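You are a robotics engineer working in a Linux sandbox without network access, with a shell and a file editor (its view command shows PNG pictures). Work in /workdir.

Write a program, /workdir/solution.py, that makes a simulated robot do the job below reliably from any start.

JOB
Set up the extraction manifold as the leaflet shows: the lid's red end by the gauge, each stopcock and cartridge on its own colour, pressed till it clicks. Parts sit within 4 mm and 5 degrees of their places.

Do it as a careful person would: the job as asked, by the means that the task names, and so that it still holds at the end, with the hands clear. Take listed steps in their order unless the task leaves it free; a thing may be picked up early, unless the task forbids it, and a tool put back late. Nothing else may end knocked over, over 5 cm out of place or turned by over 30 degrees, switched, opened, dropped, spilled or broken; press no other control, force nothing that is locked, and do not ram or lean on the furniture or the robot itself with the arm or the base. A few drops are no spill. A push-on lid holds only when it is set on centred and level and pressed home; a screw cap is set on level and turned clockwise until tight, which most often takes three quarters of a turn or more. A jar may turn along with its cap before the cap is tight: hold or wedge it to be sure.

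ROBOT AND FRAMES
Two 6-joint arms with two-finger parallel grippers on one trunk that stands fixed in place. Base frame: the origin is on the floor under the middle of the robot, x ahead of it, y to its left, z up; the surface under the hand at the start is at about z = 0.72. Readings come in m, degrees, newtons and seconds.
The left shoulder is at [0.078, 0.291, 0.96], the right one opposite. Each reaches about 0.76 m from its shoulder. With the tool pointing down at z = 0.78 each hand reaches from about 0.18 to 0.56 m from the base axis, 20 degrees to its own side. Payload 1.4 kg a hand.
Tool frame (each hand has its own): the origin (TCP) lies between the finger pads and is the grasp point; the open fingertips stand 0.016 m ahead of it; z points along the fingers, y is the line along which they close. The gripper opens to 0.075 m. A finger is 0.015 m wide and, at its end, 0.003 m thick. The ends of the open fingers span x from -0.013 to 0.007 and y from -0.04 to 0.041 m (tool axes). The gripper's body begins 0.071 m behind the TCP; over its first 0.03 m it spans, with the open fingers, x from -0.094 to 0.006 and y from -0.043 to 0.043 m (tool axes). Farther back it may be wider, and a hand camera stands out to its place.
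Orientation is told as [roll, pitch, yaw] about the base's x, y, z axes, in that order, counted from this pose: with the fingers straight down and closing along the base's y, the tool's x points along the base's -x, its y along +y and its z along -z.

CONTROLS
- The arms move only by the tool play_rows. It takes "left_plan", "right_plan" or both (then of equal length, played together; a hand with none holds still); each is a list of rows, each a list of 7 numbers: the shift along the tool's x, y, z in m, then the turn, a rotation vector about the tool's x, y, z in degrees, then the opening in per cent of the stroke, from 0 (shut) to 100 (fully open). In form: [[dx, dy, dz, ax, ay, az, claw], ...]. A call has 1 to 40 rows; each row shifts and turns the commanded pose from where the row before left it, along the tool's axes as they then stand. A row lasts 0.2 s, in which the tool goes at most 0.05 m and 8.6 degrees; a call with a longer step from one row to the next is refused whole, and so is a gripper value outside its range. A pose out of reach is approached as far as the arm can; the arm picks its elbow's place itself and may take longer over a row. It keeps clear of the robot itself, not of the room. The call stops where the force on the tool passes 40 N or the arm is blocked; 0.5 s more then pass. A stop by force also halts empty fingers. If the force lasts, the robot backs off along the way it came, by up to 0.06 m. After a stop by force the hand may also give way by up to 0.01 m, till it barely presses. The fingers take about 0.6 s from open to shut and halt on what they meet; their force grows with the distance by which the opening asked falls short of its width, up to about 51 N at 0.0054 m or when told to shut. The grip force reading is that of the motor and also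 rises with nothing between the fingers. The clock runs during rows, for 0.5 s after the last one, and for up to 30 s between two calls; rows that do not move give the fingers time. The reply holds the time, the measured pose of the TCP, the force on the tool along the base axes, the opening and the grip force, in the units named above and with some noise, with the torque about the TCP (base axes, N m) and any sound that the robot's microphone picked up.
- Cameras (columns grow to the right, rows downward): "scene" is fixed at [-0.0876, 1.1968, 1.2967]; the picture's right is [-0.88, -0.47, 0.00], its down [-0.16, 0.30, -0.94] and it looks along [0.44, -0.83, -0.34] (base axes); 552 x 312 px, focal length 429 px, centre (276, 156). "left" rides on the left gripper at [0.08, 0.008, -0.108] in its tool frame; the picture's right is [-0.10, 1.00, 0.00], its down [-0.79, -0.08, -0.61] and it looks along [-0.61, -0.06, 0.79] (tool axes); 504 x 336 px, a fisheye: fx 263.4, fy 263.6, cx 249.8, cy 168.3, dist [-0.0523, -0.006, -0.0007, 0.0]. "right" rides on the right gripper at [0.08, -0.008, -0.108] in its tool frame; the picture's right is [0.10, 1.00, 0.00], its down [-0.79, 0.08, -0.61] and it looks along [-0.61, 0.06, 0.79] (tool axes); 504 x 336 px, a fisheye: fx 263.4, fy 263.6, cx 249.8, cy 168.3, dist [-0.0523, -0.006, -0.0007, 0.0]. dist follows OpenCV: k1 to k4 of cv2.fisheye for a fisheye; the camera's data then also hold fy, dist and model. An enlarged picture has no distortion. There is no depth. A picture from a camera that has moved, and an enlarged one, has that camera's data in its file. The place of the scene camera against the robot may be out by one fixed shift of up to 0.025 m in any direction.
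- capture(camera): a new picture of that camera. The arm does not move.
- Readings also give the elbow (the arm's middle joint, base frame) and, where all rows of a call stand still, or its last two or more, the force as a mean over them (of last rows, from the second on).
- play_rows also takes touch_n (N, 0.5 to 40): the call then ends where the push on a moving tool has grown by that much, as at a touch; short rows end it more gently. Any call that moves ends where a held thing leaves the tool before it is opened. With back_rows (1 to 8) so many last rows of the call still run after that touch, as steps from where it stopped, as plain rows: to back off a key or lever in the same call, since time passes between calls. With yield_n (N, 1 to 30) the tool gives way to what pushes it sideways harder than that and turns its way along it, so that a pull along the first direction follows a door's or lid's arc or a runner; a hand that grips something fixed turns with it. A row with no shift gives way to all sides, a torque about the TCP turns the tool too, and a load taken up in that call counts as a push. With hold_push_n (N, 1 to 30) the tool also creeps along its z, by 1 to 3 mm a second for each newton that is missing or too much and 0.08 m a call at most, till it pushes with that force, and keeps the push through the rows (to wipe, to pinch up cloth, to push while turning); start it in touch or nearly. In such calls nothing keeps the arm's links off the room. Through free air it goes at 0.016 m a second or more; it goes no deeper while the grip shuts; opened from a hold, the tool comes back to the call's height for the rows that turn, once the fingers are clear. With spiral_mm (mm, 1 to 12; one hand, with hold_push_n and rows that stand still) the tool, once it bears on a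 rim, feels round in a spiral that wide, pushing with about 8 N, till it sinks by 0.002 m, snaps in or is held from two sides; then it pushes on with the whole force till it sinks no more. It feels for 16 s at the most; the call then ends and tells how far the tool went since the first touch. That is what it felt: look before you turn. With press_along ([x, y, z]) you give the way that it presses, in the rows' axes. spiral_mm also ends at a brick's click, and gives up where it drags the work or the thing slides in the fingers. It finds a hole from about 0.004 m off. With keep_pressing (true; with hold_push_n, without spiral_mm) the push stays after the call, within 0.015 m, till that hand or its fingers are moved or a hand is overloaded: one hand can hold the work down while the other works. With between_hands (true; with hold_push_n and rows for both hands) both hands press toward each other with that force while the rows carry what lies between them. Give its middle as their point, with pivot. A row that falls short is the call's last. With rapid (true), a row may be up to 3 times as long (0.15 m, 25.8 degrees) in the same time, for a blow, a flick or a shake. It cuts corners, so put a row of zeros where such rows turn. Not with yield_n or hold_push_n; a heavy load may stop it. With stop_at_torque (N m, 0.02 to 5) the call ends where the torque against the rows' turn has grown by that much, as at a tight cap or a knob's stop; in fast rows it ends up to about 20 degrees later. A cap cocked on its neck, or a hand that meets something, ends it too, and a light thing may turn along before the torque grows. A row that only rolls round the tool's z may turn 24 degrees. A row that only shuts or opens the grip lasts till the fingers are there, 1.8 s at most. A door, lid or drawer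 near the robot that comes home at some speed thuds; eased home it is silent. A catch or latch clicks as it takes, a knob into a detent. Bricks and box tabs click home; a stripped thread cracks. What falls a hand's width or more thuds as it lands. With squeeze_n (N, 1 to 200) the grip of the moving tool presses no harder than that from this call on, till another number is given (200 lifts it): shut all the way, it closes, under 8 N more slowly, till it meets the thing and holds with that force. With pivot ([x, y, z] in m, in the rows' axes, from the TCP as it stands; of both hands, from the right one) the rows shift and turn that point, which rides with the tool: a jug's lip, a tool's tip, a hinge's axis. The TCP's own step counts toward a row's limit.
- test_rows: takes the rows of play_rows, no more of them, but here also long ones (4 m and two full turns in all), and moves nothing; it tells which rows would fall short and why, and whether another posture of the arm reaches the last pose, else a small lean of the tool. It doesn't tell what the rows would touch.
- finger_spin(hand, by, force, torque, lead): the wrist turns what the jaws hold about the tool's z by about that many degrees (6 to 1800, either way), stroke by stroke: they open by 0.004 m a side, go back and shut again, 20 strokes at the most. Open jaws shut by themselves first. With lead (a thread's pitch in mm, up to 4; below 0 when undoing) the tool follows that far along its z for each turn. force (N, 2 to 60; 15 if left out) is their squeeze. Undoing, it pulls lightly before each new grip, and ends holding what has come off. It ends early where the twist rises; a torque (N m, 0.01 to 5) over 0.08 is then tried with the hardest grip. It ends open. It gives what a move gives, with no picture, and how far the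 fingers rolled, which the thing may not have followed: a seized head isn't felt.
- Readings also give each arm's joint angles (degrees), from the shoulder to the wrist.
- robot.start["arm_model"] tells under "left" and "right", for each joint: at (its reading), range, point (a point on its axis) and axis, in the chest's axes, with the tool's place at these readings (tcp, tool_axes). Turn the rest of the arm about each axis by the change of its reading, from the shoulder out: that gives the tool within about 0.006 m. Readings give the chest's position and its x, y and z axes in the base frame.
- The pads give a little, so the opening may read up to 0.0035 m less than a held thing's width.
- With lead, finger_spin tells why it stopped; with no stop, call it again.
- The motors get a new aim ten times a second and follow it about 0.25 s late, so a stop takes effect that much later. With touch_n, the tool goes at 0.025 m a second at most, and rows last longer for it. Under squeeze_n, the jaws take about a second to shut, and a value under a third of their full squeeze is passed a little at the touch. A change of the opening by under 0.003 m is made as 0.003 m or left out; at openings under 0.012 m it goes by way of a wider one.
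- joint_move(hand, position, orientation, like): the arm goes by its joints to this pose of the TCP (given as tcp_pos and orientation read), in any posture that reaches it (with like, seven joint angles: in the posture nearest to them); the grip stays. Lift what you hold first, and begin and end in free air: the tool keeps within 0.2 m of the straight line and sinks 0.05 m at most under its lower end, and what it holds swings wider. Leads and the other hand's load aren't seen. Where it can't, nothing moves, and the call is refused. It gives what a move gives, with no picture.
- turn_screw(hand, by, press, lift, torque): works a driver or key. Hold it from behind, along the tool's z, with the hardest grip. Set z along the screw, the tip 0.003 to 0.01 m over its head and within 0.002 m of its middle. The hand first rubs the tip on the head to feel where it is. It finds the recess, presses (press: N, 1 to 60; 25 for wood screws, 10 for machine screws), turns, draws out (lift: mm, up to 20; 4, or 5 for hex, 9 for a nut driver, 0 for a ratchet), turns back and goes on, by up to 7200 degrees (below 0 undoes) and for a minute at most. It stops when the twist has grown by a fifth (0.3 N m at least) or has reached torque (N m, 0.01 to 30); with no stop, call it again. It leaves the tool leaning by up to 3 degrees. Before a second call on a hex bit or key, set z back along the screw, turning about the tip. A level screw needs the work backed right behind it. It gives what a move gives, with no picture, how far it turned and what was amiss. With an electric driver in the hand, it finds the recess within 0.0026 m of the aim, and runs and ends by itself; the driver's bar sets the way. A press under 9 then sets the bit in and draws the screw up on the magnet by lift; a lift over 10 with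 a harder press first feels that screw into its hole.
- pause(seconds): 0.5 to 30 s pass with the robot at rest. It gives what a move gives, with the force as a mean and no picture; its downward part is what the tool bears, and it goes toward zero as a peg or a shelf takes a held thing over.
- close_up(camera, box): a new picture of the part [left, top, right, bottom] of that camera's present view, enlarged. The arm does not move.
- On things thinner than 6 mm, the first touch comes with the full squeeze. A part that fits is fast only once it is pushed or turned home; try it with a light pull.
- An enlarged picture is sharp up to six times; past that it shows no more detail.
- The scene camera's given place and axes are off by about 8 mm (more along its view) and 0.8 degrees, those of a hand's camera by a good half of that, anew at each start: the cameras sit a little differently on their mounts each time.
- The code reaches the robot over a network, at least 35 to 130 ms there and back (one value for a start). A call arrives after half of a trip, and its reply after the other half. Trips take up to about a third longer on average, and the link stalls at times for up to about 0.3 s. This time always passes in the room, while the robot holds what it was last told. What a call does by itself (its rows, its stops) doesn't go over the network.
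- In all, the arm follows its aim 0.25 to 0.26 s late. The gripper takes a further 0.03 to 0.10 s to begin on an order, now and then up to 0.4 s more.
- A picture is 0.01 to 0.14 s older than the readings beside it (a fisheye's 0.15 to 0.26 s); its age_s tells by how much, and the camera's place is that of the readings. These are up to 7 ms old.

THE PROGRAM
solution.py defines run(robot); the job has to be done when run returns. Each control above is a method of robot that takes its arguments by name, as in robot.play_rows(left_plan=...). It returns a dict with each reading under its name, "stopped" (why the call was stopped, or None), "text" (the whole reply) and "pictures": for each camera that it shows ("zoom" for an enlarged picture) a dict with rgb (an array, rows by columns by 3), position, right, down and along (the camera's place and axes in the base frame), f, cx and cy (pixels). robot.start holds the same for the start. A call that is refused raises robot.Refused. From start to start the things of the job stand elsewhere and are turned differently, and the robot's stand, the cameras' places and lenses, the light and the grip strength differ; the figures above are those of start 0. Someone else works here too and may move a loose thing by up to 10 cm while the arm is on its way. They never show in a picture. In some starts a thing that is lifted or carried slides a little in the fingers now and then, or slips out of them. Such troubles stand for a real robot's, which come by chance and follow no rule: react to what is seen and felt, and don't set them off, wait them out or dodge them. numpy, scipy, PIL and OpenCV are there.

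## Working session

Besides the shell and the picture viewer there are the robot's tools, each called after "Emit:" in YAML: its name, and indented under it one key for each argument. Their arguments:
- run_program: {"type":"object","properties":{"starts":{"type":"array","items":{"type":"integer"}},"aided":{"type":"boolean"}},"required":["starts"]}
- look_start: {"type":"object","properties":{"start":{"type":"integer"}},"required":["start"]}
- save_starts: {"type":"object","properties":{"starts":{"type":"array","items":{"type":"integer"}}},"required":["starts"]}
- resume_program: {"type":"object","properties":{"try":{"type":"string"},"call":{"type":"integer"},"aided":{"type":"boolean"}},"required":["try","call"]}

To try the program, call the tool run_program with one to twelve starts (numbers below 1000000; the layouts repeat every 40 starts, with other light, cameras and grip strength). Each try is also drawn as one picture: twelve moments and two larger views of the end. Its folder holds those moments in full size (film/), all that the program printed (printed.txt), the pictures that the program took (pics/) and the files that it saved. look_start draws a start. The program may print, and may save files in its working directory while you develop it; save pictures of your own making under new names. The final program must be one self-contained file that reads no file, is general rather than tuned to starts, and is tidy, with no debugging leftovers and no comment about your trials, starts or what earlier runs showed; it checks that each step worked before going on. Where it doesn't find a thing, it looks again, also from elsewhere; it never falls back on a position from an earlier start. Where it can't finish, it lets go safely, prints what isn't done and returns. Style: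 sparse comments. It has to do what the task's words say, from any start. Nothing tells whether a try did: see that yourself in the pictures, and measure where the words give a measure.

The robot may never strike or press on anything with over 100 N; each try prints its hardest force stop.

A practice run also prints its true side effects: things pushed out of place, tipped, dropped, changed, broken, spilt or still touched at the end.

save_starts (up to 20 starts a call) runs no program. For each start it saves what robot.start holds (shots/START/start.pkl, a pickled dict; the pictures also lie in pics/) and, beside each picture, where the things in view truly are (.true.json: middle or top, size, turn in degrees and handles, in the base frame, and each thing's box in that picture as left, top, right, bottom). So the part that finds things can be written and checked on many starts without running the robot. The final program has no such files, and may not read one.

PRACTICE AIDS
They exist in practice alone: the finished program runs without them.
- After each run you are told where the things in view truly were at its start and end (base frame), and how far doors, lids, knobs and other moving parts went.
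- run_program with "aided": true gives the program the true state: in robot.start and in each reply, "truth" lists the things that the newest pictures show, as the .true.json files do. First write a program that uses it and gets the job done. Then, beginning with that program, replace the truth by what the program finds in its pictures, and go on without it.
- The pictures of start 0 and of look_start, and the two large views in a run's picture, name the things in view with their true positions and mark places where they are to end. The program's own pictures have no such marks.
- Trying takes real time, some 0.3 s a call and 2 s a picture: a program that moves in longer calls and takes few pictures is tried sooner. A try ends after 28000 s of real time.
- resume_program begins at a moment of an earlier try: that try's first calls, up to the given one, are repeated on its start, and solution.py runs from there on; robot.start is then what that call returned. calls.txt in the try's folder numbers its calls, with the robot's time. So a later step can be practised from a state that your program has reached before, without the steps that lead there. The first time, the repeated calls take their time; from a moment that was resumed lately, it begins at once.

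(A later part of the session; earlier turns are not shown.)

```bash
cd /workdir && cat src/60_space.py src/62_grips.py
```

```text
# ---------------------------------------------------------------- keeping clear

def finger_back(z):
    return np.interp(-z, (-0.016, 0.037, 0.052), (-0.009, -0.052, -0.094))


def under_finger(points, margin=0.0):
    """Whether points in the tool frame lie within a finger's outline."""
    x, z = points[..., 0], points[..., 2]
    return (z < 0.016 + margin) & (x < 0.006 + margin) & (x > finger_back(z) - 1.3 * margin)


def hand_spheres():
    """Spheres that cover the shut hand, with a margin that grows away from the tips: x, y, z, radius, jaw."""
    spheres = []
    for z, count in (0.015, 3), (0.011, 3), (0.006, 4), (0, 4), (-0.008, 4), (-0.018, 4), (-0.03, 4), (-0.044, 4):
        r = np.interp(-z, (-0.015, 0.012, 0.052), (0.001, 0.0033, 0.011))
        spheres += [(x, jaw * r, z, 1.4 * r - 0.0004, jaw) for x in np.linspace(finger_back(z) + r, 0.006 - r, count) for jaw in (1, -1)]
    spheres += [(x, y, -0.068, 0.022, 0) for x in (-0.08, -0.056, -0.032, -0.008) for y in (-0.028, 0, 0.028)]
    spheres += [(-0.044, 0, z, 0.04, 0) for z in (-0.105, -0.135)]
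    return np.array(spheres + [(0.02, 0, -0.118, 0.015, 0), (0.045, 0, -0.118, 0.015, 0), (0.08, 0, -0.112, 0.032, 0)])


HAND = hand_spheres()
LINKS = np.array([(0, 0, 1, 0.048), (0, 1, 0, 0.048), (0.25, 0.75, 0, 0.045), (0.5, 0.5, 0, 0.045), (0.8, 0.2, 0, 0.05)])
BODY = Solids.join([box(DARK, 260, 760, 0, 1000, -10), box(DARK, 352, 870, 795, 852), box(DARK, 200, 300, 0, 1500, -60)])


def arm_spheres(arm, q, gap, load=np.zeros((0, 4))):
    """Centres and radii of spheres that cover the arm and its load, for a stack of postures."""
    origins, axes, T = chain(arm.side, q)
    motor = origins[:, 4:5] + 0.048 * SIDES[arm.side] * axes[:, 4:5]
    local = np.r_[HAND[:, :3], load[:, :3]] + np.r_[HAND[:, 4], 0 * load[:, 3]][:, None] * EY * np.reshape(gap, (-1, 1, 1)) / 2
    centres = np.concatenate([local @ T[:, :3, :3].transpose(0, 2, 1) + T[:, None, :3, 3], LINKS[:, :3] @ origins[:, 2:5], motor], 1)
    return apply(arm.base, centres), np.r_[HAND[:, 3], load[:, 3], LINKS[:, 3], 0.039]


def load_spheres(thing, grasp):
    """Spheres that cover a held thing, in the tool frame."""
    length, width, height = EXTENT[thing.kind]
    if thing.kind in LYING:
        points = [(0, 0, z, width / 2 + 0.002) for z in np.arange(width / 2, height, 0.01)]
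    else:
        points = [(x, y, 0.012, 0.014) for x in np.linspace(-1, 1, 11) * (length / 2 - 0.01) for y in np.array([-1, 0, 1]) * (width / 2 - 0.01)]
    points = np.array(points)
    return np.c_[apply(inv(grasp), points[:, :3]), points[:, 3]]


def load_of(arm):
    return load_spheres(arm.held, arm.grasp) if arm.held else np.zeros((0, 4))


def arm_solids(arm, q):
    """An arm in this posture as something to be kept well away from."""
    centres, radii = arm_spheres(arm, q[None], arm.gap)
    big = radii > 0.03
    return [solid(DARK, arm.fk(q) @ pose(None, (-0.04, 0, -0.035)), (65, 70, 60), False)] + [
        tube(DARK, r, z - r, z + r, x=x, y=y) for (x, y, z), r in zip(1000 * centres[0, big], 1000 * radii[big] + 20)]


def self_slack(arm, q):
    """How far the hand's camera stays from its own forearm."""
    origins, _, T = chain(arm.side, q)
    camera = T[..., :3, 3] + T[..., :3, :3] @ HAND[-1, :3]
    return norm(LINKS[1:, :3] @ origins[..., 2:5, :] - camera[..., None, :]).min(-1) - 0.08


def reachable(arm, T):
    """Joint angles for tool poses, and a slack that is negative where they can't be used."""
    q, slack = arm.ik(T)
    return q, np.minimum(slack - 3 * DEG, 5 * self_slack(arm, q))


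def posts_under(points):
    """Columns that stand in for whatever these landmarks are on."""
    tops = {}
    for x, y, z in 1000 * points:
        cell = round(x / 30), round(y / 30)
        tops[cell] = max(z, tops.get(cell, 0))
    return [tube(DARK, 24, 700, z + 10, x=30 * i, y=30 * j) for (i, j), z in tops.items()]


class Space:
    def __init__(self, groups):
        self.solids = Solids.join(groups)

    def clearance(self, centres, radii, cap=0.02):
        """For each set of spheres, the least distance to a solid, up to the cap."""
        P = centres.reshape(-1, 3).astype(np.float32)
        r = np.tile(radii, len(centres)).astype(np.float32)
        low, high = (P - r[:, None] - cap).T.copy(), (P + r[:, None] + cap).T.copy()
        gaps = np.full(len(P), cap, np.float32)
        for T, size, rounded in zip(self.solids.pose, self.solids.size, self.solids.round):
            size = np.array([size[:2].max(), size[:2].max(), size[2]]) if rounded else size
            least, most = T[:3, 3] - abs(T[:3, :3]) @ size, T[:3, 3] + abs(T[:3, :3]) @ size
            near = np.flatnonzero((low[2] < most[2]) & (low[0] < most[0]) & (high[0] > least[0]) & (low[1] < most[1]) & (high[1] > least[1]))
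            if len(near):
                local = (P[near] - T[:3, 3]) @ T[:3, :3]
                out = np.c_[norm(local[:, :2]), abs(local[:, 2])] - size[1:] if rounded else abs(local) - size
                gaps[near] = np.minimum(gaps[near], norm(np.maximum(out, 0)) + np.minimum(out.max(1), 0) - r[near])
        return gaps.reshape(centres.shape[:2]).min(1)


def headroom(centres, radii):
    return (centres[..., 2] - radii).min(-1) - TABLE


def raised(arm, q):
    """This posture, and others that hold the hand higher."""
    T = arm.fk(q)
    inward = unit((shoulder(arm.side) - T[:3, 3]) * (1, 1, 0))
    shifts = np.array([h * (EZ + r * inward) for h in (0.03, 0.06, 0.1, 0.15, 0.2) for r in (0, 0.7)])
    above, slack = reachable(arm, shifted(T, shifts))
    swung = q - np.outer((7, 14, 22, 32), (0, DEG, 0, 0, 0, 0))
    return np.r_[[q], above[(slack > 0) & (abs(above - q).max(1) < 1)], swung]


def span(a, b):
    """Roughly the farthest that any part of the arm goes between two postures."""
    return norm((b - a) * (0.55, 0.5, 0.4, 0.25, 0.2, 0.15))


def clear_path(arm, start, goal, space, gap, load):
    """Postures to pass on the way to the goal, clear of what is known and above what may have been moved."""
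    def measure(q):
        centres, radii = arm_spheres(arm, q, gap, load)
        height = headroom(centres, radii)
        return np.minimum(space.clearance(centres, radii, 0.03), height), height, arm.fk(q)[:, :3, 3]

    def shortfall(a, b):
        q = np.linspace(a, b, int(span(a, b) / 0.02) + 2)
        room, height, tcp = measure(q)
        away = tcp[:, None] - end_tcp
        wanted = np.minimum((end_room - 0.003 + 0.15 * norm(away)).min(1), 0.025)
        high = np.minimum((end_height - 0.01 + 1.5 * np.maximum(norm(away[..., :2]) - 0.04, 0)).min(1), 0.135)
        return max((wanted - room).max(), 0.1 * (high - height).max(), -self_slack(arm, q).min(), 0)

    end_room, end_height, end_tcp = measure(np.array([start, goal]))
    ups = [(q, shortfall(start, q)) for q in raised(arm, start)]
    downs = [(q, shortfall(goal, q)) for q in raised(arm, goal)]
    ways = sorted(((span(start, a) + span(a, b) + span(b, goal) + 100 * max(up, down), a, b, max(up, down))
                   for (a, up), (b, down) in product(ups, downs)), key=lambda way: way[0])
    least, path = 0.012, None
    for _, a, b, short in ways:
        if short < least:
            short = max(short, shortfall(a, b))
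            if short < least:
                least, path = short - 0.001, [a, b, goal]
    return path


def vantages(arm, point):
    """Postures from which the hand's camera sees a point well clear of the fingers, and the camera's places."""
    azimuth, elevation, roll, away = np.array(list(product(
        np.arange(0, 360, 15) * DEG, np.array([15, 25, 35, 50, 65, 80]) * DEG, np.arange(0, 360, 30) * DEG, (0.2, 0.27, 0.35, 0.45)))).T
    R = turn(2, azimuth) @ turn(1, math.pi / 2 + elevation) @ turn(2, roll)
    eyes = point - away[:, None] * R[:, :, 2]
    q, slack = reachable(arm, pose(R @ turn(0, -17 * DEG), eyes) @ inv(arm.mount))
    return q[slack > 0], eyes[slack > 0]


def in_sight(eyes, point, centres, radii):
    """Whether the lines from the eyes to the point pass all these spheres."""
    way = eyes - point
    t = np.clip((centres - point) @ way.T / (way ** 2).sum(1), 0, 1)
    return (norm(point + t[..., None] * way - centres[:, None]) > radii[:, None]).all(0)
# ---------------------------------------------------------------- choosing grips

TURNS = 48
PUSH = 16
TILTS = (-120, -105, -90, -75, -60, -50, -42, -30, -15, 0, 15, 30, 45, 55, 62, 70, 80, 90, 105, 120, 132)
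PADS = np.array([-0.002, 0, 0.01])
TIP_CORNERS = np.array([[0.0055, 0, 0.016], [-0.009, 0, 0.016]])
# Where a part may be pinched: the stretch of its axis, its width there, heights, depth of the axis in the fingers, cost.
LUER = (1, 9), 4.7, (-2, 1), 4.2, 2
PINCHES = {
    "vial": [((0, 92), 16, (72, 82), 7, 0), ((0, 92), 16, (15, 45), 7, 1)],
    "stopcock": [((9, 41), 13, (31, 36, 38.5, 42.5), 6, 0), ((9, 41), 13, (38.5,), 3.4, 2.5), LUER],
    "cartridge": [((12, 71), 15, (20, 28, 37, 45, 53), 7.8, 0), ((12, 71), 15, (28, 50), 4.2, 2.5), LUER],
}
RING = np.array([heading(a) for a in np.arange(0, 360, 10) * DEG])
KNOBS = {
    "vial": np.zeros((0, 3)),
    "stopcock": np.r_[list(product((-1.7, 1.7), (-12, -9), np.linspace(13, 27, 5))), 6.4 * RING + 9 * EZ] / 1000,
    "cartridge": np.r_[10.5 * RING + 72 * EZ, 7.4 * RING + 12 * EZ, 4 * RING + 9 * EZ] / 1000,
}
SPINS = pose(turn(2, np.arange(TURNS) * 2 * math.pi / TURNS))


@dataclass
class Grips:
    """Tool poses in a thing's frame; those of a round part are each tried at all turns about its axis."""
    pose: np.ndarray
    width: np.ndarray
    cost: np.ndarray
    becomes: np.ndarray
    spins: np.ndarray


def tilt_of(grasp):
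    return math.atan2(-grasp[2, 0], -grasp[2, 2])


def contact(kind, grasp, span):
    """How much of this stretch of the axis lies between the pads."""
    axis = np.arange(*span, 0.5)[:, None] * EZ / 1000
    return under_finger(apply(inv(grasp), axis), -0.001).sum() * 0.0005


def fouls(kind, grasps, width):
    """Whether the pads would meet a handle or a flange first."""
    back = inv(grasps)
    knobs = KNOBS[kind] @ np.swapaxes(back[..., :3, :3], -1, -2) + back[..., None, :3, 3]
    return (under_finger(knobs, 0.0015) & (abs(knobs[..., 1]) > width[..., None] / 2 + 0.0002)).any(-1)


@cache
def grips_for(kind):
    if kind not in PINCHES:
        return bar_grips(kind)
    found = []
    for (span, width, heights, depth, base), tilt in product(PINCHES[kind], np.array(TILTS) * DEG):
        along = np.array([math.sin(tilt), 0, math.cos(tilt)])
        across = cross(along, EY) * (1 if tilt >= 0 else -1)
        pad = along * (along @ (-0.002, 0, 0.011)) + across * ((TIP_CORNERS @ across).max() - depth / 1000)
        R = turn(1, -tilt) @ DOWN
        for height in heights if abs(tilt) > 48 * DEG or not base else ():
            grasp = pose(R, height / 1000 * EZ - R @ pad)
            length = contact(kind, grasp, span)
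            if length >= min(0.0062, width / 1000 - 0.001) and not fouls(kind, SPINS @ grasp, np.array(width / 1000)).all():
                cost = base + max(0.011 - length, 0) * 120 + min(max(tilt - 45 * DEG, -0.7 * tilt, 0), 0.8) * 0.8
                found.append((grasp, width / 1000, cost, len(found)))
    if kind == "stopcock":
        # End to end, which serves to lay it down elsewhere.
        for side, x in product((1, -1), (0.001, -0.002, -0.0045)):
            R = turn(0, side * math.pi / 2)
            found.append((pose(R, 0.0205 * EZ - R @ (x, 0, 0.0115)), 0.041, 1 + 200 * abs(x + 0.002), len(found)))
    return Grips(*map(np.array, zip(*found)), SPINS)


def bar_grips(kind):
    """Pinches across the carrier's top deck or the lid's bar; one that leans becomes square as the fingers shut."""
    width, depth = {"carrier": (0.032, 0.012), "lid": (0.028, 0.0145)}[kind]
    found = []
    for x, tilt, side, k in product(np.arange(-1, 2) * 0.02, np.r_[-30:51:10, 55] * DEG, (0, math.pi), range(-3, 4)):
        lean = 6 * k * DEG
        R = turn(0, lean) @ turn(2, side) @ turn(1, -tilt) @ DOWN
        tip = TIP_CORNERS.mean(0) - 0.005 * EZ
        lowest = ((TIP_CORNERS - tip) @ R[2]).min()
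        if kind == "lid":
            lowest -= abs(math.sin(lean)) * (width / 2 + 0.005)
        place = (x, 0, EXTENT[kind][2] - depth - lowest) - R @ tip
        found.append((pose(R, place), width, (x / 0.025) ** 2 + abs(tilt) + (lean / (12 * DEG)) ** 2, len(found) - k))
    return Grips(*map(np.array, zip(*found)), SPINS[:1])


@dataclass(eq=False)
class Station:
    """A place where a thing can rest: in what (None for the bench), where in it, and how deep."""
    host: Thing
    local: np.ndarray
    depth: float = 0.0
    cost: float = 0.0
    free_turn: bool = True
    clicks: bool = False
    drop: float = 0.0

    @property
    def pose(self):
        return self.host.pose @ self.local if self.host else self.local

    @property
    def seat(self):
        return shifted(self.pose, -self.drop * EZ)

    @property
    def mouth(self):
        return apply(self.pose, self.depth * EZ)

    @property
    def lift(self):
        return self.depth + 0.018

    @property
    def upright(self):
        return self.pose[2, 2] > 0.7

    def holds(self, thing):
        miss, lean, big = thing.at() - self.seat[:3, 3], norm(cross(thing.axis, self.pose[:3, 2])), thing.kind in SIGNS
        return (thing.host is self.host and thing.fast >= self.clicks and norm(miss[:2]) < 0.012
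                and miss[2] < (0.008 if big else 0.0055) and lean < (3.5 if big else 8) * DEG)


def opening(kind, width, upright):
    """The least gap with which the fingers come and go."""
    return np.maximum(width, 0.021 * (upright and kind == "cartridge")) + (0.005 if kind in PINCHES else 0.008)


def hardest_push(arm, q):
    """The downward push at which the command would lie so far beyond the tool that the arm counts as blocked."""
    J = jacobian(arm.side, q, PADS)
    give = J[..., 2, :] / STIFFNESS
    lead = (J @ give[..., None])[..., 0]
    spare = np.where(give > 0, q - LOW, HIGH - q) / (abs(give) + 1e-9)
    return np.minimum(np.minimum(0.095 / norm(lead[..., :3]), 14.5 * DEG / norm(lead[..., 3:])), spare.min(-1))


def visit_costs(arm, kind, grips, station, space, per_metre=0.0, grace=0.0):
    """The cost of each grip, at each turn, on a thing at this station; infinite where it can't be had.

    A grace of 1 waives the margins, for a thing that is already in hand."""
    T = station.pose @ grips.spins @ grips.pose[:, None]
    gap = np.broadcast_to(opening(kind, grips.width, station.upright)[:, None], T.shape[:2])
    tips = T[..., 2, 3] + (T[..., 2, :3] @ TIP_CORNERS.T).min(-1) - abs(T[..., 2, 1]) * (gap / 2 + 0.002)
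    which = np.flatnonzero((tips > TABLE + 0.0003 - 0.005 * grace) & (T[..., 2, 2] < 0.1 + 0.2 * grace))
    T, gap = T.reshape(-1, 4, 4)[which], gap.ravel()[which]
    q, slack = reachable(arm, T)
    above, spare = reachable(arm, shifted(T, station.lift * EZ))
    slack = np.minimum(slack, spare)
    costs = np.full(tips.size, np.inf)
    keep = (slack > -3.5 * DEG * grace) & (abs(above - q).max(-1, initial=0) < 1)
    if keep.any():
        centres, radii = arm_spheres(arm, q[keep], gap[keep])
        clear = np.minimum(space.clearance(centres, radii, 0.008), space.clearance(centres + 0.02 * EZ, radii, 0.008))
        cost = 1.5 * np.maximum(1 - slack[keep] / (8 * DEG), 0) ** 2 + 1.5 * np.exp(-np.maximum(clear, -0.01) / 0.002)
        cost += 0.15 * q[keep, 5] ** 2 + per_metre * span(q[keep], arm.q)
        if station.clicks:
            cost += np.maximum(PUSH - hardest_push(arm, q[keep]), 0) ** 2 / 8
        costs[which[keep]] = np.where((clear > -0.004 - 0.001 * grace) & (headroom(centres, radii) > -0.005 * grace), cost, np.inf)
    return costs.reshape(tips.shape)
```

```bash
cd /workdir && cat src/64_routes.py src/70_bench.py src/36_models.py
```

```text
# ------------------------------------------------- routes from a thing's place to its goal

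RELAY = 3.0
# Heights at which a fingertip catches behind the bar of a big thing.
HOOKS = {"lid": (0.018, 0.025), "carrier": (0.055,)}
CHANCE = np.random.default_rng(1)


@dataclass
class Leg:
    """One pick and one put."""
    cost: float
    arm: Arm
    grasp: np.ndarray
    hold: np.ndarray
    width: float
    station: Station


def squared(place):
    """A round part's pose without its turn about its axis, and that turn in steps."""
    R = frame_along(place[:3, 2], EX if place[2, 2] > 0.7 else EZ)
    return pose(R, place[:3, 3]), round(yaw_of(R.T @ place[:3, :3]) / (2 * math.pi) * TURNS)


def route(thing, goals, relays, arms, space, whim=0.0, limit=np.inf):
    """The first leg of the cheapest way to a goal; relays() gives places to set the thing down between.

    Whim adds that much chance to the costs, so that a grip that failed is not tried for ever.
    The first pick may cost no more than the limit."""
    kind, grips = thing.kind, grips_for(thing.kind)
    turns = len(grips.spins)
    here, roll = squared(thing.pose) if turns > 1 else (thing.pose, 0)
    own = grips.cost[:, None] + np.zeros(turns)
    if turns > 1:
        own += np.where(fouls(kind, grips.spins @ grips.pose[:, None], grips.width[:, None]), np.inf, 0)
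    picks = [own + np.roll(visit_costs(arm, kind, grips, Station(None, here, thing.depth), space, 0.3), -roll, 1) for arm in arms]
    picks = np.where(np.array(picks) < limit + whim, picks, np.inf) + whim * CHANCE.random(np.shape(picks))
    if not np.isfinite(picks).any():
        return None

    def table(station):
        return np.array([visit_costs(arm, kind, grips, station, space) for arm in arms])

    tables = [table(goal)[:, grips.becomes] for goal in goals]
    puts = [goal.cost + (t.min(-1, keepdims=True) + 0 * own.clip(0, 1) if goal.free_turn else t) for goal, t in zip(goals, tables)]
    stations = list(goals)
    if np.min(np.array(puts) + picks) > np.min(picks) + RELAY + 1:
        stops = [(s, t) for s in relays() for t in [table(s)] if np.isfinite(t).any()]
        shift = (np.arange(turns) + np.arange(turns)[:, None]) % turns
        for _ in range(2):
            onward = own + np.min(puts, 0)
            puts, stations = puts[:len(goals)], list(goals)
            for station, t in stops:
                # What it costs to get on from the relay, for each turn that the thing may be left in.
                rolled = t[..., shift]
                value = (rolled + onward[:, :, None]).min((0, 1, 3))
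                if np.isfinite(value).any():
                    puts.append(RELAY + station.cost + (rolled + value[:, None]).min(2)[:, grips.becomes])
                    stations.append(replace(station, cost=np.minimum(value - value.min(), 5)))
    total = np.array(puts) + picks
    s, a, g, f = np.unravel_index(total.argmin(), total.shape)
    if np.isfinite(total.min()):
        return Leg(total.min(), arms[a], *(grips.spins[f] @ grips.pose[[g, grips.becomes[g]]]), grips.width[g], stations[s])
    return None


def free_spots(thing, space, count):
    """Places on the bench, well apart, where the thing could lie clear of everything."""
    spheres = load_spheres(thing, np.eye(4))
    grid = product(np.arange(0.29, 0.66, 0.025), np.arange(-0.35, 0.4, 0.025), np.arange(0, 360, 30) * DEG)
    if thing.kind in LYING:
        places = np.array([squared(laid(thing.kind, 0, *spot, 0, TABLE).pose)[0] for spot in grid])
    else:
        places = np.array([flat(x, y, TABLE, yaw) for x, y, yaw in grid])
    centres = spheres[:, :3] @ places[:, :3, :3].transpose(0, 2, 1) + places[:, None, :3, 3]
    room = np.minimum(space.clearance(centres, spheres[:, 3], 0.035), centres[..., 0].min(1) - 0.245)
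    middles = centres.mean(1)
    worth = np.where(room > 0.012, 6 * room - norm(middles[:, :2] - (0.35, 0)), -np.inf)
    spots = []
    for _ in range(count):
        k = worth.argmax()
        if np.isfinite(worth[k]):
            spots.append(Station(None, places[k], 0, 30 * (0.035 - room[k])))
            alike = (places[:, :3, :3] * places[k, :3, :3]).sum((1, 2)) > 2.9
            worth[alike & (norm(middles - middles[k]) < 0.07)] = -np.inf
    return spots


def shove_poses(thing, way):
    """Tool poses that have the shut fingertips just behind the thing, or behind its bar, and their costs."""
    azimuth, tilt, roll, behind, height = np.array(list(product(
        np.arange(0, 360, 30) * DEG, np.arange(0, 61, 15) * DEG, np.arange(0, 360, 30) * DEG,
        (0.016, 0.022, 0.029, 0.037, 0.048), HOOKS.get(thing.kind, [0.002])))).T
    R = turn(2, azimuth) @ turn(1, -tilt) @ turn(2, roll) @ DOWN
    tips = thing.centre - behind[:, None] * way - R @ TIP_CORNERS.mean(0)
    tips[:, 2] = thing.corners[:, 2].min() + height - (R[:, 2] @ TIP_CORNERS.T).min(1)
    return pose(R, tips), tilt + 30 * behind + 50 * height


def plan_shove(thing, arms, space):
    """Which arm shoves the thing to more room or within reach: its first pose, the way and the length."""
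    spheres, big = load_spheres(thing, inv(thing.pose)), thing.kind in HOOKS
    ways = [way for way in RING if not big or abs(way @ thing.pose[:3, 1]) > 0.85]
    shifts = np.array([length * way for way in ways for length in (0, 0.015, 0.03, 0.045, 0.06)]).reshape(-1, 5, 3)
    room = space.clearance(spheres[:, :3] + shifts.reshape(-1, 1, 3), spheres[:, 3], 0.035).reshape(-1, 5)
    far = np.min([abs(norm(thing.centre + shifts - shoulder(arm.side)) - 0.45) for arm in arms], 0)
    worth = (0.5 if big else 6) * room - far + 0.01 * CHANCE.random(room.shape)
    worth[np.minimum.accumulate(room, 1) < np.minimum(room[:, :1], 0.012) - 0.001] = -np.inf
    for i, k in np.argwhere(worth > worth[:, :1] + 0.012)[np.argsort(-worth[worth > worth[:, :1] + 0.012])][:30]:
        starts, costs = shove_poses(thing, ways[i])
        choices = []
        for arm in arms:
            q, slack = reachable(arm, np.array([shifted(starts, shift) for shift in (0 * EZ, shifts[i, k], 0.025 * EZ)]))
            fit = np.flatnonzero((slack.min(0) > 0) & (np.ptp(q, axis=0).max(1) < 0.7))
            if len(fit):
                first, last = (arm_spheres(arm, postures[fit], 0) for postures in q[:2])
                clear = np.minimum(np.minimum(space.clearance(*first), space.clearance(*last)), headroom(*first) + 0.004)
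                cost = costs[fit] + 2 * np.exp(-clear / 0.003) + np.exp(-slack.min(0)[fit] / (4 * DEG))
                cost[(clear < 0) | (Space([thing.hull]).clearance(*first) < 0.002)] = np.inf
                choices += [(cost.min(), arm, starts[fit[cost.argmin()]])] * bool(np.isfinite(cost.min()))
        if choices:
            return *min(choices, key=lambda choice: choice[0])[1:], ways[i], norm(shifts[i, k]) + 0.005
    raise Stuck(f"the {thing} can't be reached")
# ---------------------------------------------------------------- what the robot knows of the bench

SURVEY = np.array([
    (57, 48, 48, 80, 122, 31), (50, 20, 100, 45, 115, -10), (57, -10, 141, 19, 134, -69), (45, 25, 96, 60, 130, -107),
    (23, 18, 92, 54, 99, -104), (5, 0, 100, 72, 88, -15), (-29, -25, 145, 39, 60, 106), (-28, 6, 116, 37, 61, 108),
    (-41, 19, 99, 55, 55, 70), (-50, 0, 105, 68, 70, 0)]) * DEG
PARKED = np.array([-50, -22, 112, 75, 90, 0]) * DEG
PARTS = ("stopcock", "cartridge")


class Bench:
    def __init__(self, robot):
        self.robot = robot
        self.arms = [Arm(robot, side) for side in SIDES]
        self.arms[0].other, self.arms[1].other = self.arms[::-1]
        self.things, self.posts, self.marks = [], [], np.zeros((0, 3))

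    def the(self, kind, colour=UNKNOWN):
        return next((t for t in self.things if t.kind == kind and t.colour == colour), None)

    def others(self, *these):
        return [t for t in self.things if t not in these and not t.lost]

    def space(self, *without, arm=None):
        """All that is in the way but these things; given an arm, the other arm too."""
        other = arm_solids(arm.other, arm.other.q) if arm else []
        return Space([BODY] + [t.hull for t in self.others(*without)] + self.posts + other)

    def stack(self, thing):
        """The thing and all that rests on it."""
        return [thing] + [u for t in self.things if t.host is thing for u in self.stack(t)]

    def relocate(self, thing, place):
        change = place @ inv(thing.pose)
        for t in self.stack(thing):
            t.pose = change @ t.pose

    # -- pictures

    def view(self, picture, arm):
        other = arm.other
        centres, radii = arm_spheres(other, other.q[None], other.gap)
        return View(picture, arm, (centres[0], radii + 0.001))

    def picture(self, arm):
        return self.view(self.robot.capture(camera=arm.side)["pictures"][arm.side], arm)

    def zoom(self, arm, points, margin):
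        """An enlarged picture of these points and a margin round them."""
        local = apply(inv(arm.tool @ arm.mount), points)
        pixels = arm.lens.project(local)
        low, high = pixels.min(0), pixels.max(0)
        size = max((high - low).max() + 2 * margin * arm.lens.f[0] / norm(local).mean(), 84)
        if size > 260:
            return self.picture(arm)
        corner = np.clip((low + high - size) / 2, 0, arm.lens.size - size - 1)
        box = [int(v) for v in (*corner, *(corner + size))]
        return self.view(self.robot.close_up(camera=arm.side, box=box)["pictures"]["zoom"], arm)

    # -- the first look round

    def survey(self):
        views = [View(self.robot.start["pictures"][arm.side], arm) for arm in self.arms]
        for arm in self.arms:
            arm.anchor()
        for goals in zip(SURVEY, SURVEY[::-1]):
            before = [arm.motor for arm in self.arms]
            play({arm: arm.rows(arm.aims_for(arm.joint_path(q, arm.q, 1) + [q] * 2)) for arm, q in zip(self.arms, goals)})
            for arm, motor in zip(self.arms, before):
                arm.learn(motor)
                views.append(self.picture(arm))
        self.interpret(views)

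    def interpret(self, views):
        marks = calibrate(self.arms, views)
        for arm in self.arms:
            arm.cast = bench_cast([v for v in views if v.arm is arm])
        overhead = Overhead(views, BENCH)
        for kind in SIGNS:
            found = find_big(kind, overhead, self.things)
            if found and found.quality > 0.3:
                self.things.append(found.thing)
        for colour in range(6):
            fits = find_lying(PARTS, colour, overhead, self.things)
            for kind in PARTS:
                if self.the(kind + " rack"):
                    fits += find_standing(kind, colour, overhead, self.the(kind + " rack"), self.things)
                found = best([f for f in fits if f.thing.kind == kind and f.thing.centre[0] < 0.7])
                if found and found.quality > 0.35:
                    self.things.append(found.thing)
        self.level(views, marks)
        self.count_vials()
        self.marks = marks[(marks > (0.24, -0.9, TABLE + 0.012)).all(1) & (marks < (0.95, 0.9, 1.05)).all(1)]
        self.fence()

    def count_vials(self):
        rack = self.the("vial rack")
        if rack and not rack.lost and not self.the("vial"):
            self.things += [Thing("vial", rack.pose @ flat(x, 0, SEAT["vial"], 0), UNKNOWN, rack, SUNK["vial"]) for x in row(0.04)]

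    def fence(self):
        """Landmarks that belong to none of the job's things are kept away from."""
        self.posts = []
        self.marks = self.marks[self.space().clearance(self.marks[:, None], np.zeros(1), 0.03) > 0.025]
        self.posts = posts_under(self.marks)

    def level(self, views, marks):
        """Turns the robot's frame so that what rests on the bench rests at its height."""
        feet = [t.at() for t in self.things if t.kind in SIGNS]
        for part in (t for t in self.things if t.axis[2] < 0.5):
            loose = spread_matrix((0.005, 0.01, 0.01), (0.3, 0.01, 0.6), frame_along(part.axis, EZ))
            part.pose = fit([part], loose, best_views(part, views, 8), self.others(part), 0.003).thing.pose
            feet += [part.at(LYING[part.kind][0]) - LYING[part.kind][1] * EZ] * 2
        middle = np.array([0.45, 0, TABLE])
        feet = np.array(feet).reshape(-1, 3) - middle
        X = np.c_[feet[:, :2], np.ones(len(feet))]
        by_x, by_y, height = np.linalg.solve(X.T @ X + np.diag([0.01, 0.01, 0.1]), X.T @ feet[:, 2])
        change = shifted(turned(np.eye(4), (-by_y, by_x, 0), middle), -height * EZ)
        marks[:] = apply(change, marks)
        for arm in self.arms:
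            arm.base = change @ arm.base
        for thing in self.things:
            thing.pose = rested(replace(thing, pose=change @ thing.pose))


def rested(thing):
    """The nearest pose in which the thing rests on the bench or stands in its rack."""
    if thing.kind in LYING and thing.axis[2] < 0.7:
        x, y, _ = thing.at(LYING[thing.kind][0])
        roll = yaw_of(frame_along(thing.axis, EZ).T @ thing.pose[:3, :3])
        return laid(thing.kind, thing.colour, x, y, math.atan2(thing.axis[1], thing.axis[0]), roll, TABLE).pose
    return flat(*thing.centre[:2], TABLE + SEAT.get(thing.kind, 0), yaw_of(thing.pose))
def row(pitch):
    return (np.arange(6) - 2.5) * pitch


def rack(height, hole):
    return Shape(box(GREY, 236, 44, 0, height), *(disc(DARK, hole, height, x) for x in row(40)))


def luer(paint):
    return tube(paint, 1.3, 0, 1.9, 2.35), tube(paint, 2.35, 1.9, 9)


# A part's z runs up from its tip. The gauge is at the tank's -x end, and so is the lid's red spot.
GAUGE = np.array([-97, -65, 39.5])
FITTINGS = stub(DARK, 18.8, 14, 1, GAUGE), stub(BRASS, 4.5, 20, 0, (-132, 0, 49))
SHAPES = {
    "tank": Shape(box(GLASS, 242.5, 99.5, 3, 115.5), *FITTINGS, stub(WHITE, 17.4, 0.4, 1, GAUGE - 7.2 * EY),
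                  *(tube(DARK, 7.8, 0, 3, x=x, y=y) for x in (-104.5, 104.5) for y in (-35, 35))),
    "carrier": Shape(box(WHITE, 228, 84, 0, 4), box(WHITE, 220, 32, 4, 12.5), box(WHITE, 220, 32, 55, 67),
                     *(box(WHITE, 7, 32, 12.5, 55, x) for x in (-106.5, 106.5)),
                     *(disc(UNKNOWN, 8.45, z, x) for x in row(35) for z in (12.5, 67))),
    "lid": Shape(box(WHITE, 232, 88, 0, 8.8), box(WHITE, 243.5, 99.6, 8.8, 15), box(WHITE, 216, 28, 15, 32),
                 *(disc(paint, radius, 32, x, layer) for colour, x in enumerate(row(35))
                   for paint, radius, layer in ((colour, 11, 1), (WHITE, 3.9, 2), (DARK, 2.3, 3)))),
    "vial rack": rack(32, 8.8), "stopcock rack": rack(18, 2.7), "cartridge rack": rack(32, 7.7),
    "vial": Shape(tube(GLOSS, 7.8, 0, 74), tube(WHITE, 7.8, 74, 82), tube(AMBER, 7.8, 82, 92),
                  disc(UNKNOWN, 7.82, 92), disc(DARK, 6.7, 92, layer=2)),
    "stopcock": Shape(*luer(OWN), tube(OWN, 6.47, 9, 41), disc(OWN, 3.7, 41),
                      stub(WHITE, 4, 5.5, 1, (0, -6.75, 20)), box(WHITE, 3.3, 2.4, 13.2, 26.7, y=-10.7)),
    "cartridge": Shape(*luer(WHITE), tube(WHITE, 4, 9, 12, 7.5), tube(WHITE, 7.5, 12, 35), tube(OWN, 7.5, 35, 63),
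                       tube(WHITE, 7.5, 63, 71), tube(WHITE, 10.5, 71, 73), disc(UNKNOWN, 5.9, 73)),
}
HULLS = {kind: shape.solids[~shape.solids.mark] for kind, shape in SHAPES.items()} | {
    "tank": Solids.join([*FITTINGS, *(box(GLASS, 244, 5, 0, 118, y=y) for y in (-47.5, 47.5)),
                         *(box(GLASS, 5, 100, 0, 118, x) for x in (-119.5, 119.5))]),
    "vial": tube(AMBER, 8, 0, 92),
    "stopcock": Solids.join([tube(OWN, 2.4, 0, 9), tube(OWN, 6.5, 9, 41), box(WHITE, 4, 6, 13, 27, y=-9)]),
    "cartridge": Solids.join([tube(WHITE, 2.4, 0, 9), tube(WHITE, 7.5, 10, 71), tube(WHITE, 10.5, 71, 73)]),
}
EXTENT = {kind: np.array(size) / 1000 for kind, size in {
    "tank": (244, 100, 118), "carrier": (228, 84, 67), "lid": (244, 100, 32),
    "vial rack": (236, 44, 32), "stopcock rack": (236, 44, 18), "cartridge rack": (236, 44, 32),
    "vial": (16, 16, 92), "stopcock": (13, 13, 41), "cartridge": (15, 15, 73)}.items()}
# The height of a part's tip in its rack.
SEAT = {"vial": 0.007, "stopcock": 0.009, "cartridge": 0.007}
SUNK = {kind: EXTENT[kind + " rack"][2] - seat for kind, seat in SEAT.items()}
# Of a part on its side: the middle of its colour, that point's height, and the slope of its axis.
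LYING = {"vial": (0.04, 0.008, 0), "stopcock": (0.025, 0.0065, 0), "cartridge": (0.049, 0.0094, 2.9 * DEG)}
```

```bash
cd /workdir && cat src/72_eyes.py
```

```text
# ---------------------------------------------------------------- moving the arms, and looking again

GOOD = {"tank": 0.25, "carrier": 0.45, "lid": 0.45, "vial": 0.35, "stopcock": 0.4, "cartridge": 0.4,
        "vial rack": 0.3, "stopcock rack": 0.3, "cartridge rack": 0.3}
LOOKOUTS = np.array([(x, y, TABLE) for x in (0.35, 0.57) for y in (-0.46, -0.22, 0.02, 0.26, 0.5)])
RETREATS = PARKED + np.outer((75, 50, 25, 0), (DEG, 0, 0, 0, 0, 0))


class Barred(Failed):
    """No way was found for the arm, and it has not moved."""


class Missing(Failed):
    def __init__(self, thing):
        super().__init__(f"the {thing} is not where it was")
        thing.lost = True


def resting(thing):
    """How well the pose of a thing at rest is known, as seen from a hand."""
    spin = 0.3 if thing.kind == "stopcock" else 0.01
    if thing.kind not in LYING:
        return spread_matrix((0.004, 0.004, 0.003), (0.007, 0.007, 0.02))
    if thing.upright:
        return spread_matrix((0.004, 0.004, 0.003), (0.025, 0.025, spin))
    return spread_matrix((0.003, 0.006, 0.006), (0.2, 0.015, spin), frame_along(thing.axis, EZ))


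def in_hand(arm):
    """A held thing lies midway between the pads, and may have slid or swung along them."""
    prior = spread_matrix((0.003, 0.0006, 0.003), (0.02, 0.08, 0.02), arm.tool[:3, :3])
    if arm.held.kind == "stopcock":
        spin = np.outer(*[np.r_[0, 0, 0, arm.held.axis]] * 2)
        prior = (np.eye(6) - spin) @ prior @ (np.eye(6) - spin) + spin / 0.2 ** 2
    lever = np.eye(6)
    lever[:3, 3:] = -skew(apply(arm.tool, PADS) - arm.held.centre)
    return lever.T @ prior @ lever


def trusted(found):
    return found.quality > GOOD[found.thing.kind]


def fit_pair(groups, priors, views, others, anchor, finder):
    """Fits two groups of things in the views of one or both hands; the anchor group ties the cameras together."""
    def place(k, seen_in):
        found = finder(groups[k], priors[k], seen_in, others + groups[1 - k])
        if trusted(found):
            groups[k] = [t.moved(found.thing.pose @ inv(groups[k][0].pose)) for t in groups[k]]

    groups, views = list(groups), list(views)
    place(anchor, views[-1:])
    if len(views) > 1:
        seen = locate(groups[anchor], spread_matrix(0.004, 0.01), views[:1], others + groups[1 - anchor])
        views[0] = views[0].moved(inv(seen.change))
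    place(1 - anchor, views)
    return fit_all(groups, priors + [LOOSE, FIXED][-len(views):], views, others, 0.002)


class Eyes(Bench):
    def go(self, arm, goal, gap=None):
        around = self.space(arm.held, arm=arm), max(arm.gap, gap or 0), load_of(arm)
        for stops in [arm.q, goal], *([arm.q, hub, goal] for hub in RETREATS):
            legs = [clear_path(arm, a, b, *around) for a, b in zip(stops, stops[1:])]
            if all(legs):
                break
        else:
            raise Barred("no free way for the arm")
        path = [arm.q]
        for q in sum(legs, []):
            if span(path[-1], q) > 0:
                path += arm.joint_path(q, path[-1], 0.8 if arm.weight else 1.1) + [q]
        note("travel", arm.side, len(path), goal / DEG)
        aims, before = arm.aims_for(path[1:] + [goal]), arm.motor
        rows = arm.rows(aims[:len(aims) // 2])
        if gap and not arm.held:
            arm.set_gap(gap)
        if play({arm: rows + arm.rows(aims[len(aims) // 2:])}):
            raise Failed("the arm was stopped on its way")
        if abs(arm.stray).max() > 2.2 * DEG:
            arm.anchor()
            arm.follow([goal], False)
        else:
            arm.learn(before)
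        note("arrived", (arm.q - goal) / DEG)

    def travel(self, arm, goal, gap=None):
        """Takes the arm through free air to these joint angles; the other arm makes way."""
        other = arm.other
        sweep = arm_spheres(arm, np.linspace(arm.q, goal, 12), max(arm.gap, gap or 0), load_of(arm))
        clear = (q for q in [other.q, *RETREATS] if Space(arm_solids(other, q)).clearance(*sweep, 0.04).min() > 0.028)
        aside = next(clear, PARKED)
        if span(other.q, aside) > 0.03:
            self.go(other, aside)
        self.go(arm, goal, gap)

    def withdraw(self, arm):
        """Lifts the hand straight up till it is clear of everything."""
        heights = np.arange(0, 0.15, 0.01)
        q, slack = reachable(arm, shifted(arm.tool, heights[:, None] * EZ))
        spheres = arm_spheres(arm, q, arm.gap, load_of(arm))
        tight = (self.space(arm.held).clearance(*spheres) < 0.008) | (headroom(*spheres) < 0.04)
        if tight[0]:
            arm.rise(heights[tight & (slack > -3 * DEG)].max(initial=0) + 0.01)

    def watch(self, arms, point, worth):
        """Takes one of these hands to the worthiest place from which its camera sees the point."""
        choices = []
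        for arm in arms:
            other, camera = arm.other, arm.tool @ arm.mount
            q, eyes = vantages(arm, point)
            if unit(apply(inv(camera), point)) @ (0, -0.3, 0.95) > 0.95:
                q, eyes = np.r_[q, [arm.q]], np.r_[eyes, [camera[:3, 3]]]
            score = worth(eyes - point) - 0.3 * span(q, arm.q) + 0.15 * (span(q, arm.q) == 0)
            centres, radii = arm_spheres(other, other.q[None], other.gap)
            for spot in point + np.outer((0, 0.012), EZ):
                score -= 0.7 * (self.space(other.held).solids.cast(spot, unit(eyes - spot))[0] < norm(eyes - spot))
            order = np.argsort(-score)
            order = order[in_sight(eyes[order], point, centres[0], radii + 0.003)][:600]
            score[order] -= 0.4 * ~in_sight(eyes[order], point + 0.012 * EZ, centres[0], radii + 0.001)
            order = order[np.argsort(-score[order])][:300]
            if len(order):
                spheres = arm_spheres(arm, q[order], arm.gap if arm.held else STROKE, load_of(arm))
                room = self.space(arm.held, arm=arm).clearance(*spheres, 0.04)
                choices += [(score[k], arm, q[k]) for k in order[(room > 0.03) & (headroom(*spheres) > 0.12)][:48:8]]
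        for score, arm, q in sorted(choices, key=lambda choice: -choice[0]):
            note("watch", arm.side, score)
            with suppress(Barred):
                if span(q, arm.q) > 0:
                    (self.go if arm.other.held else self.travel)(arm, q, STROKE)
                return arm
        return None

    # -- measuring

    def forget_corrections(self):
        for arm in self.arms:
            arm.correct(-arm.bias)

    def adopt(self, thing, place, arms):
        """Takes over a measured pose. A small shift is put down to the arms; returns their correction."""
        shift = replace(thing, pose=place).centre - thing.centre
        excess = shift * (1, 1, 0) * max(1 - 0.004 / (norm(shift[:2]) + 1e-9), 0)
        self.relocate(thing, shifted(place, -shift))
        self.relocate(thing.root, shifted(thing.root.pose, excess))
        for arm in arms:
            arm.correct(excess - shift)
        return pose(None, excess - shift)

    def spot(self, arm, thing, earlier=()):
        """Checks a resting thing's pose from where the hand is."""
        views = [*earlier, self.zoom(arm, thing.corners, 0.015)]
        found = pinpoint([thing], resting(thing), views, self.others(thing))
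        note_fit("spot", [thing], [found], self.others(thing))
        if not trusted(found):
            raise Missing(thing)
        return views[-1].moved(self.adopt(thing, found.thing.pose, [arm]))

    def check_hold(self, arm):
        thing = arm.held
        found = locate([thing], in_hand(arm), [self.zoom(arm, thing.corners, 0.01)], self.others(thing))
        note_fit("hold", [thing], [found], self.others(thing))
        if trusted(found):
            arm.hold(thing, found.thing.pose)

    def sight(self, arm, helper, thing, station):
        """Measures a thing and its station's host in the same pictures, and returns the thing's pose if it was seen."""
        host, points = station.host, np.r_[thing.corners, [station.mouth]]
        groups = [[thing], [host.host, host] if host.kind == "stopcock" else [host]]
        host, others = groups[1][0], self.others(*groups[0], *groups[1])
        priors = [in_hand(arm) if arm.held else resting(thing), resting(host)]
        views = [self.zoom(a, points, 0.015) for a in (helper, arm) if a]
        tries = []
        for anchor in [0] if host.kind == "tank" else [1, 0]:
            if not tries or any(len(s) > 40 and s.mean() < 0.4 for found in tries[0] for s in found.scores):
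                tries.append(fit_pair(groups, priors, views, others, anchor, locate if arm.held else pinpoint))
        fits = max(tries, key=lambda pair: pair[0].quality + pair[1].quality)
        note_fit("sight", [thing, host], fits, others, groups[1][1:])
        if fits[1].quality < 0.7 * GOOD[host.kind] and (host.kind != "tank" or sum(map(len, fits[1].scores)) > 60):
            raise Missing(host)
        if trusted(fits[0]) and arm.held:
            if station.free_turn and thing.kind in LYING:
                station.local = station.local @ flat(0, 0, 0, spin_between(thing.pose, fits[0].thing.pose))
            arm.hold(thing, fits[0].thing.pose)
        if helper:
            helper.correct(apply(fits[0].views[0].pose @ inv(views[0].pose), station.mouth) - station.mouth)
        correction = self.adopt(host, fits[1].thing.pose, [a for a in (helper, arm) if a]) if trusted(fits[1]) else np.eye(4)
        return correction @ fits[0].thing.pose if trusted(fits[0]) else None

    # -- searching

    def search(self, thing, holes=()):
        """Looks for a lost thing: where it last was, then all over the bench. A stack is told by its top."""
        stack = self.stack(thing)
        for t in stack:
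            t.lost = False
        thing = max((t for t in stack if t.kind in SIGNS), key=lambda t: t.centre[2], default=thing)
        thing.lost, last = True, thing.centre * (1, 1, 0) + TABLE * EZ
        arms = [arm for arm in self.arms if not arm.weight]
        for point in [last, *sorted(LOOKOUTS, key=lambda p: norm(p - last))]:
            views = []
            for angle in np.array([0, 120, 240]) * DEG:
                aside = heading(angle + math.atan2(point[1], point[0]))
                arm = self.watch(arms, point + 0.05 * aside + 0.05 * EZ, lambda way: -6 * norm(way - 0.1 * aside - 0.26 * EZ))
                if arm:
                    views.append(self.picture(arm))
            found = views and self.recognise(thing, holes, views, point)
            note_search(thing, found, views, self.others(thing))
            if found and found.quality > GOOD[thing.kind] + 0.05:
                moved = thing.root if thing.kind in SIGNS and thing.depth and thing.host and found.thing.host else thing
                self.relocate(moved, found.thing.pose @ inv(thing.pose) @ moved.pose)
                thing.host, thing.depth, thing.lost = found.thing.host, found.thing.depth, False
                self.count_vials()
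                self.fence()
                return
        raise Stuck(f"the {thing} is nowhere to be seen")

    def recognise(self, thing, holes, views, point):
        def overhead(floor=TABLE):
            half = 0.25 if thing.kind in SIGNS or thing.host else 0.18
            return Overhead(views, (point[:2] - half, point[:2] + half), floor)

        def big(one, floor=TABLE):
            found = find_big(one.kind, overhead(floor), [t for t in self.others(*self.stack(one.root)) if t.kind in SIGNS])
            if found and one.kind not in ("lid", "tank") and found.thing.pose[:3, 0] @ one.pose[:3, 0] < 0:
                found.thing.pose = found.thing.pose @ flat(0, 0, 0, math.pi)
            if found and floor > TABLE:
                found.thing.host, found.thing.depth = one.host, one.depth
            return found

        others, fits = self.others(*self.stack(thing)), []
        if thing.kind in SIGNS:
            fits += [big(thing, floor) for floor in [TABLE] + [thing.at()[2]] * bool(thing.host)]
        else:
            rack = thing.host and "rack" in thing.host.kind and big(thing.host)
            if rack and trusted(rack):
                self.relocate(thing.host, rack.thing.pose)
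            lid = self.the("lid")
            for floor in [TABLE] + [lid.at(0.015)[2]] * bool(lid and norm((lid.centre - point)[:2]) < 0.2):
                fits += find_lying([thing.kind], thing.colour, overhead(floor), others)
        for hole in (h for h in holes if norm((h.mouth - point)[:2]) < 0.2):
            guess = Thing(thing.kind, hole.seat, thing.colour, hole.host, hole.depth + hole.drop)
            fits.append(pinpoint([guess], resting(guess), views, others))
        return best([f for f in fits if f and all(norm(t.centre - f.thing.centre) > 0.01 for t in others)])
```

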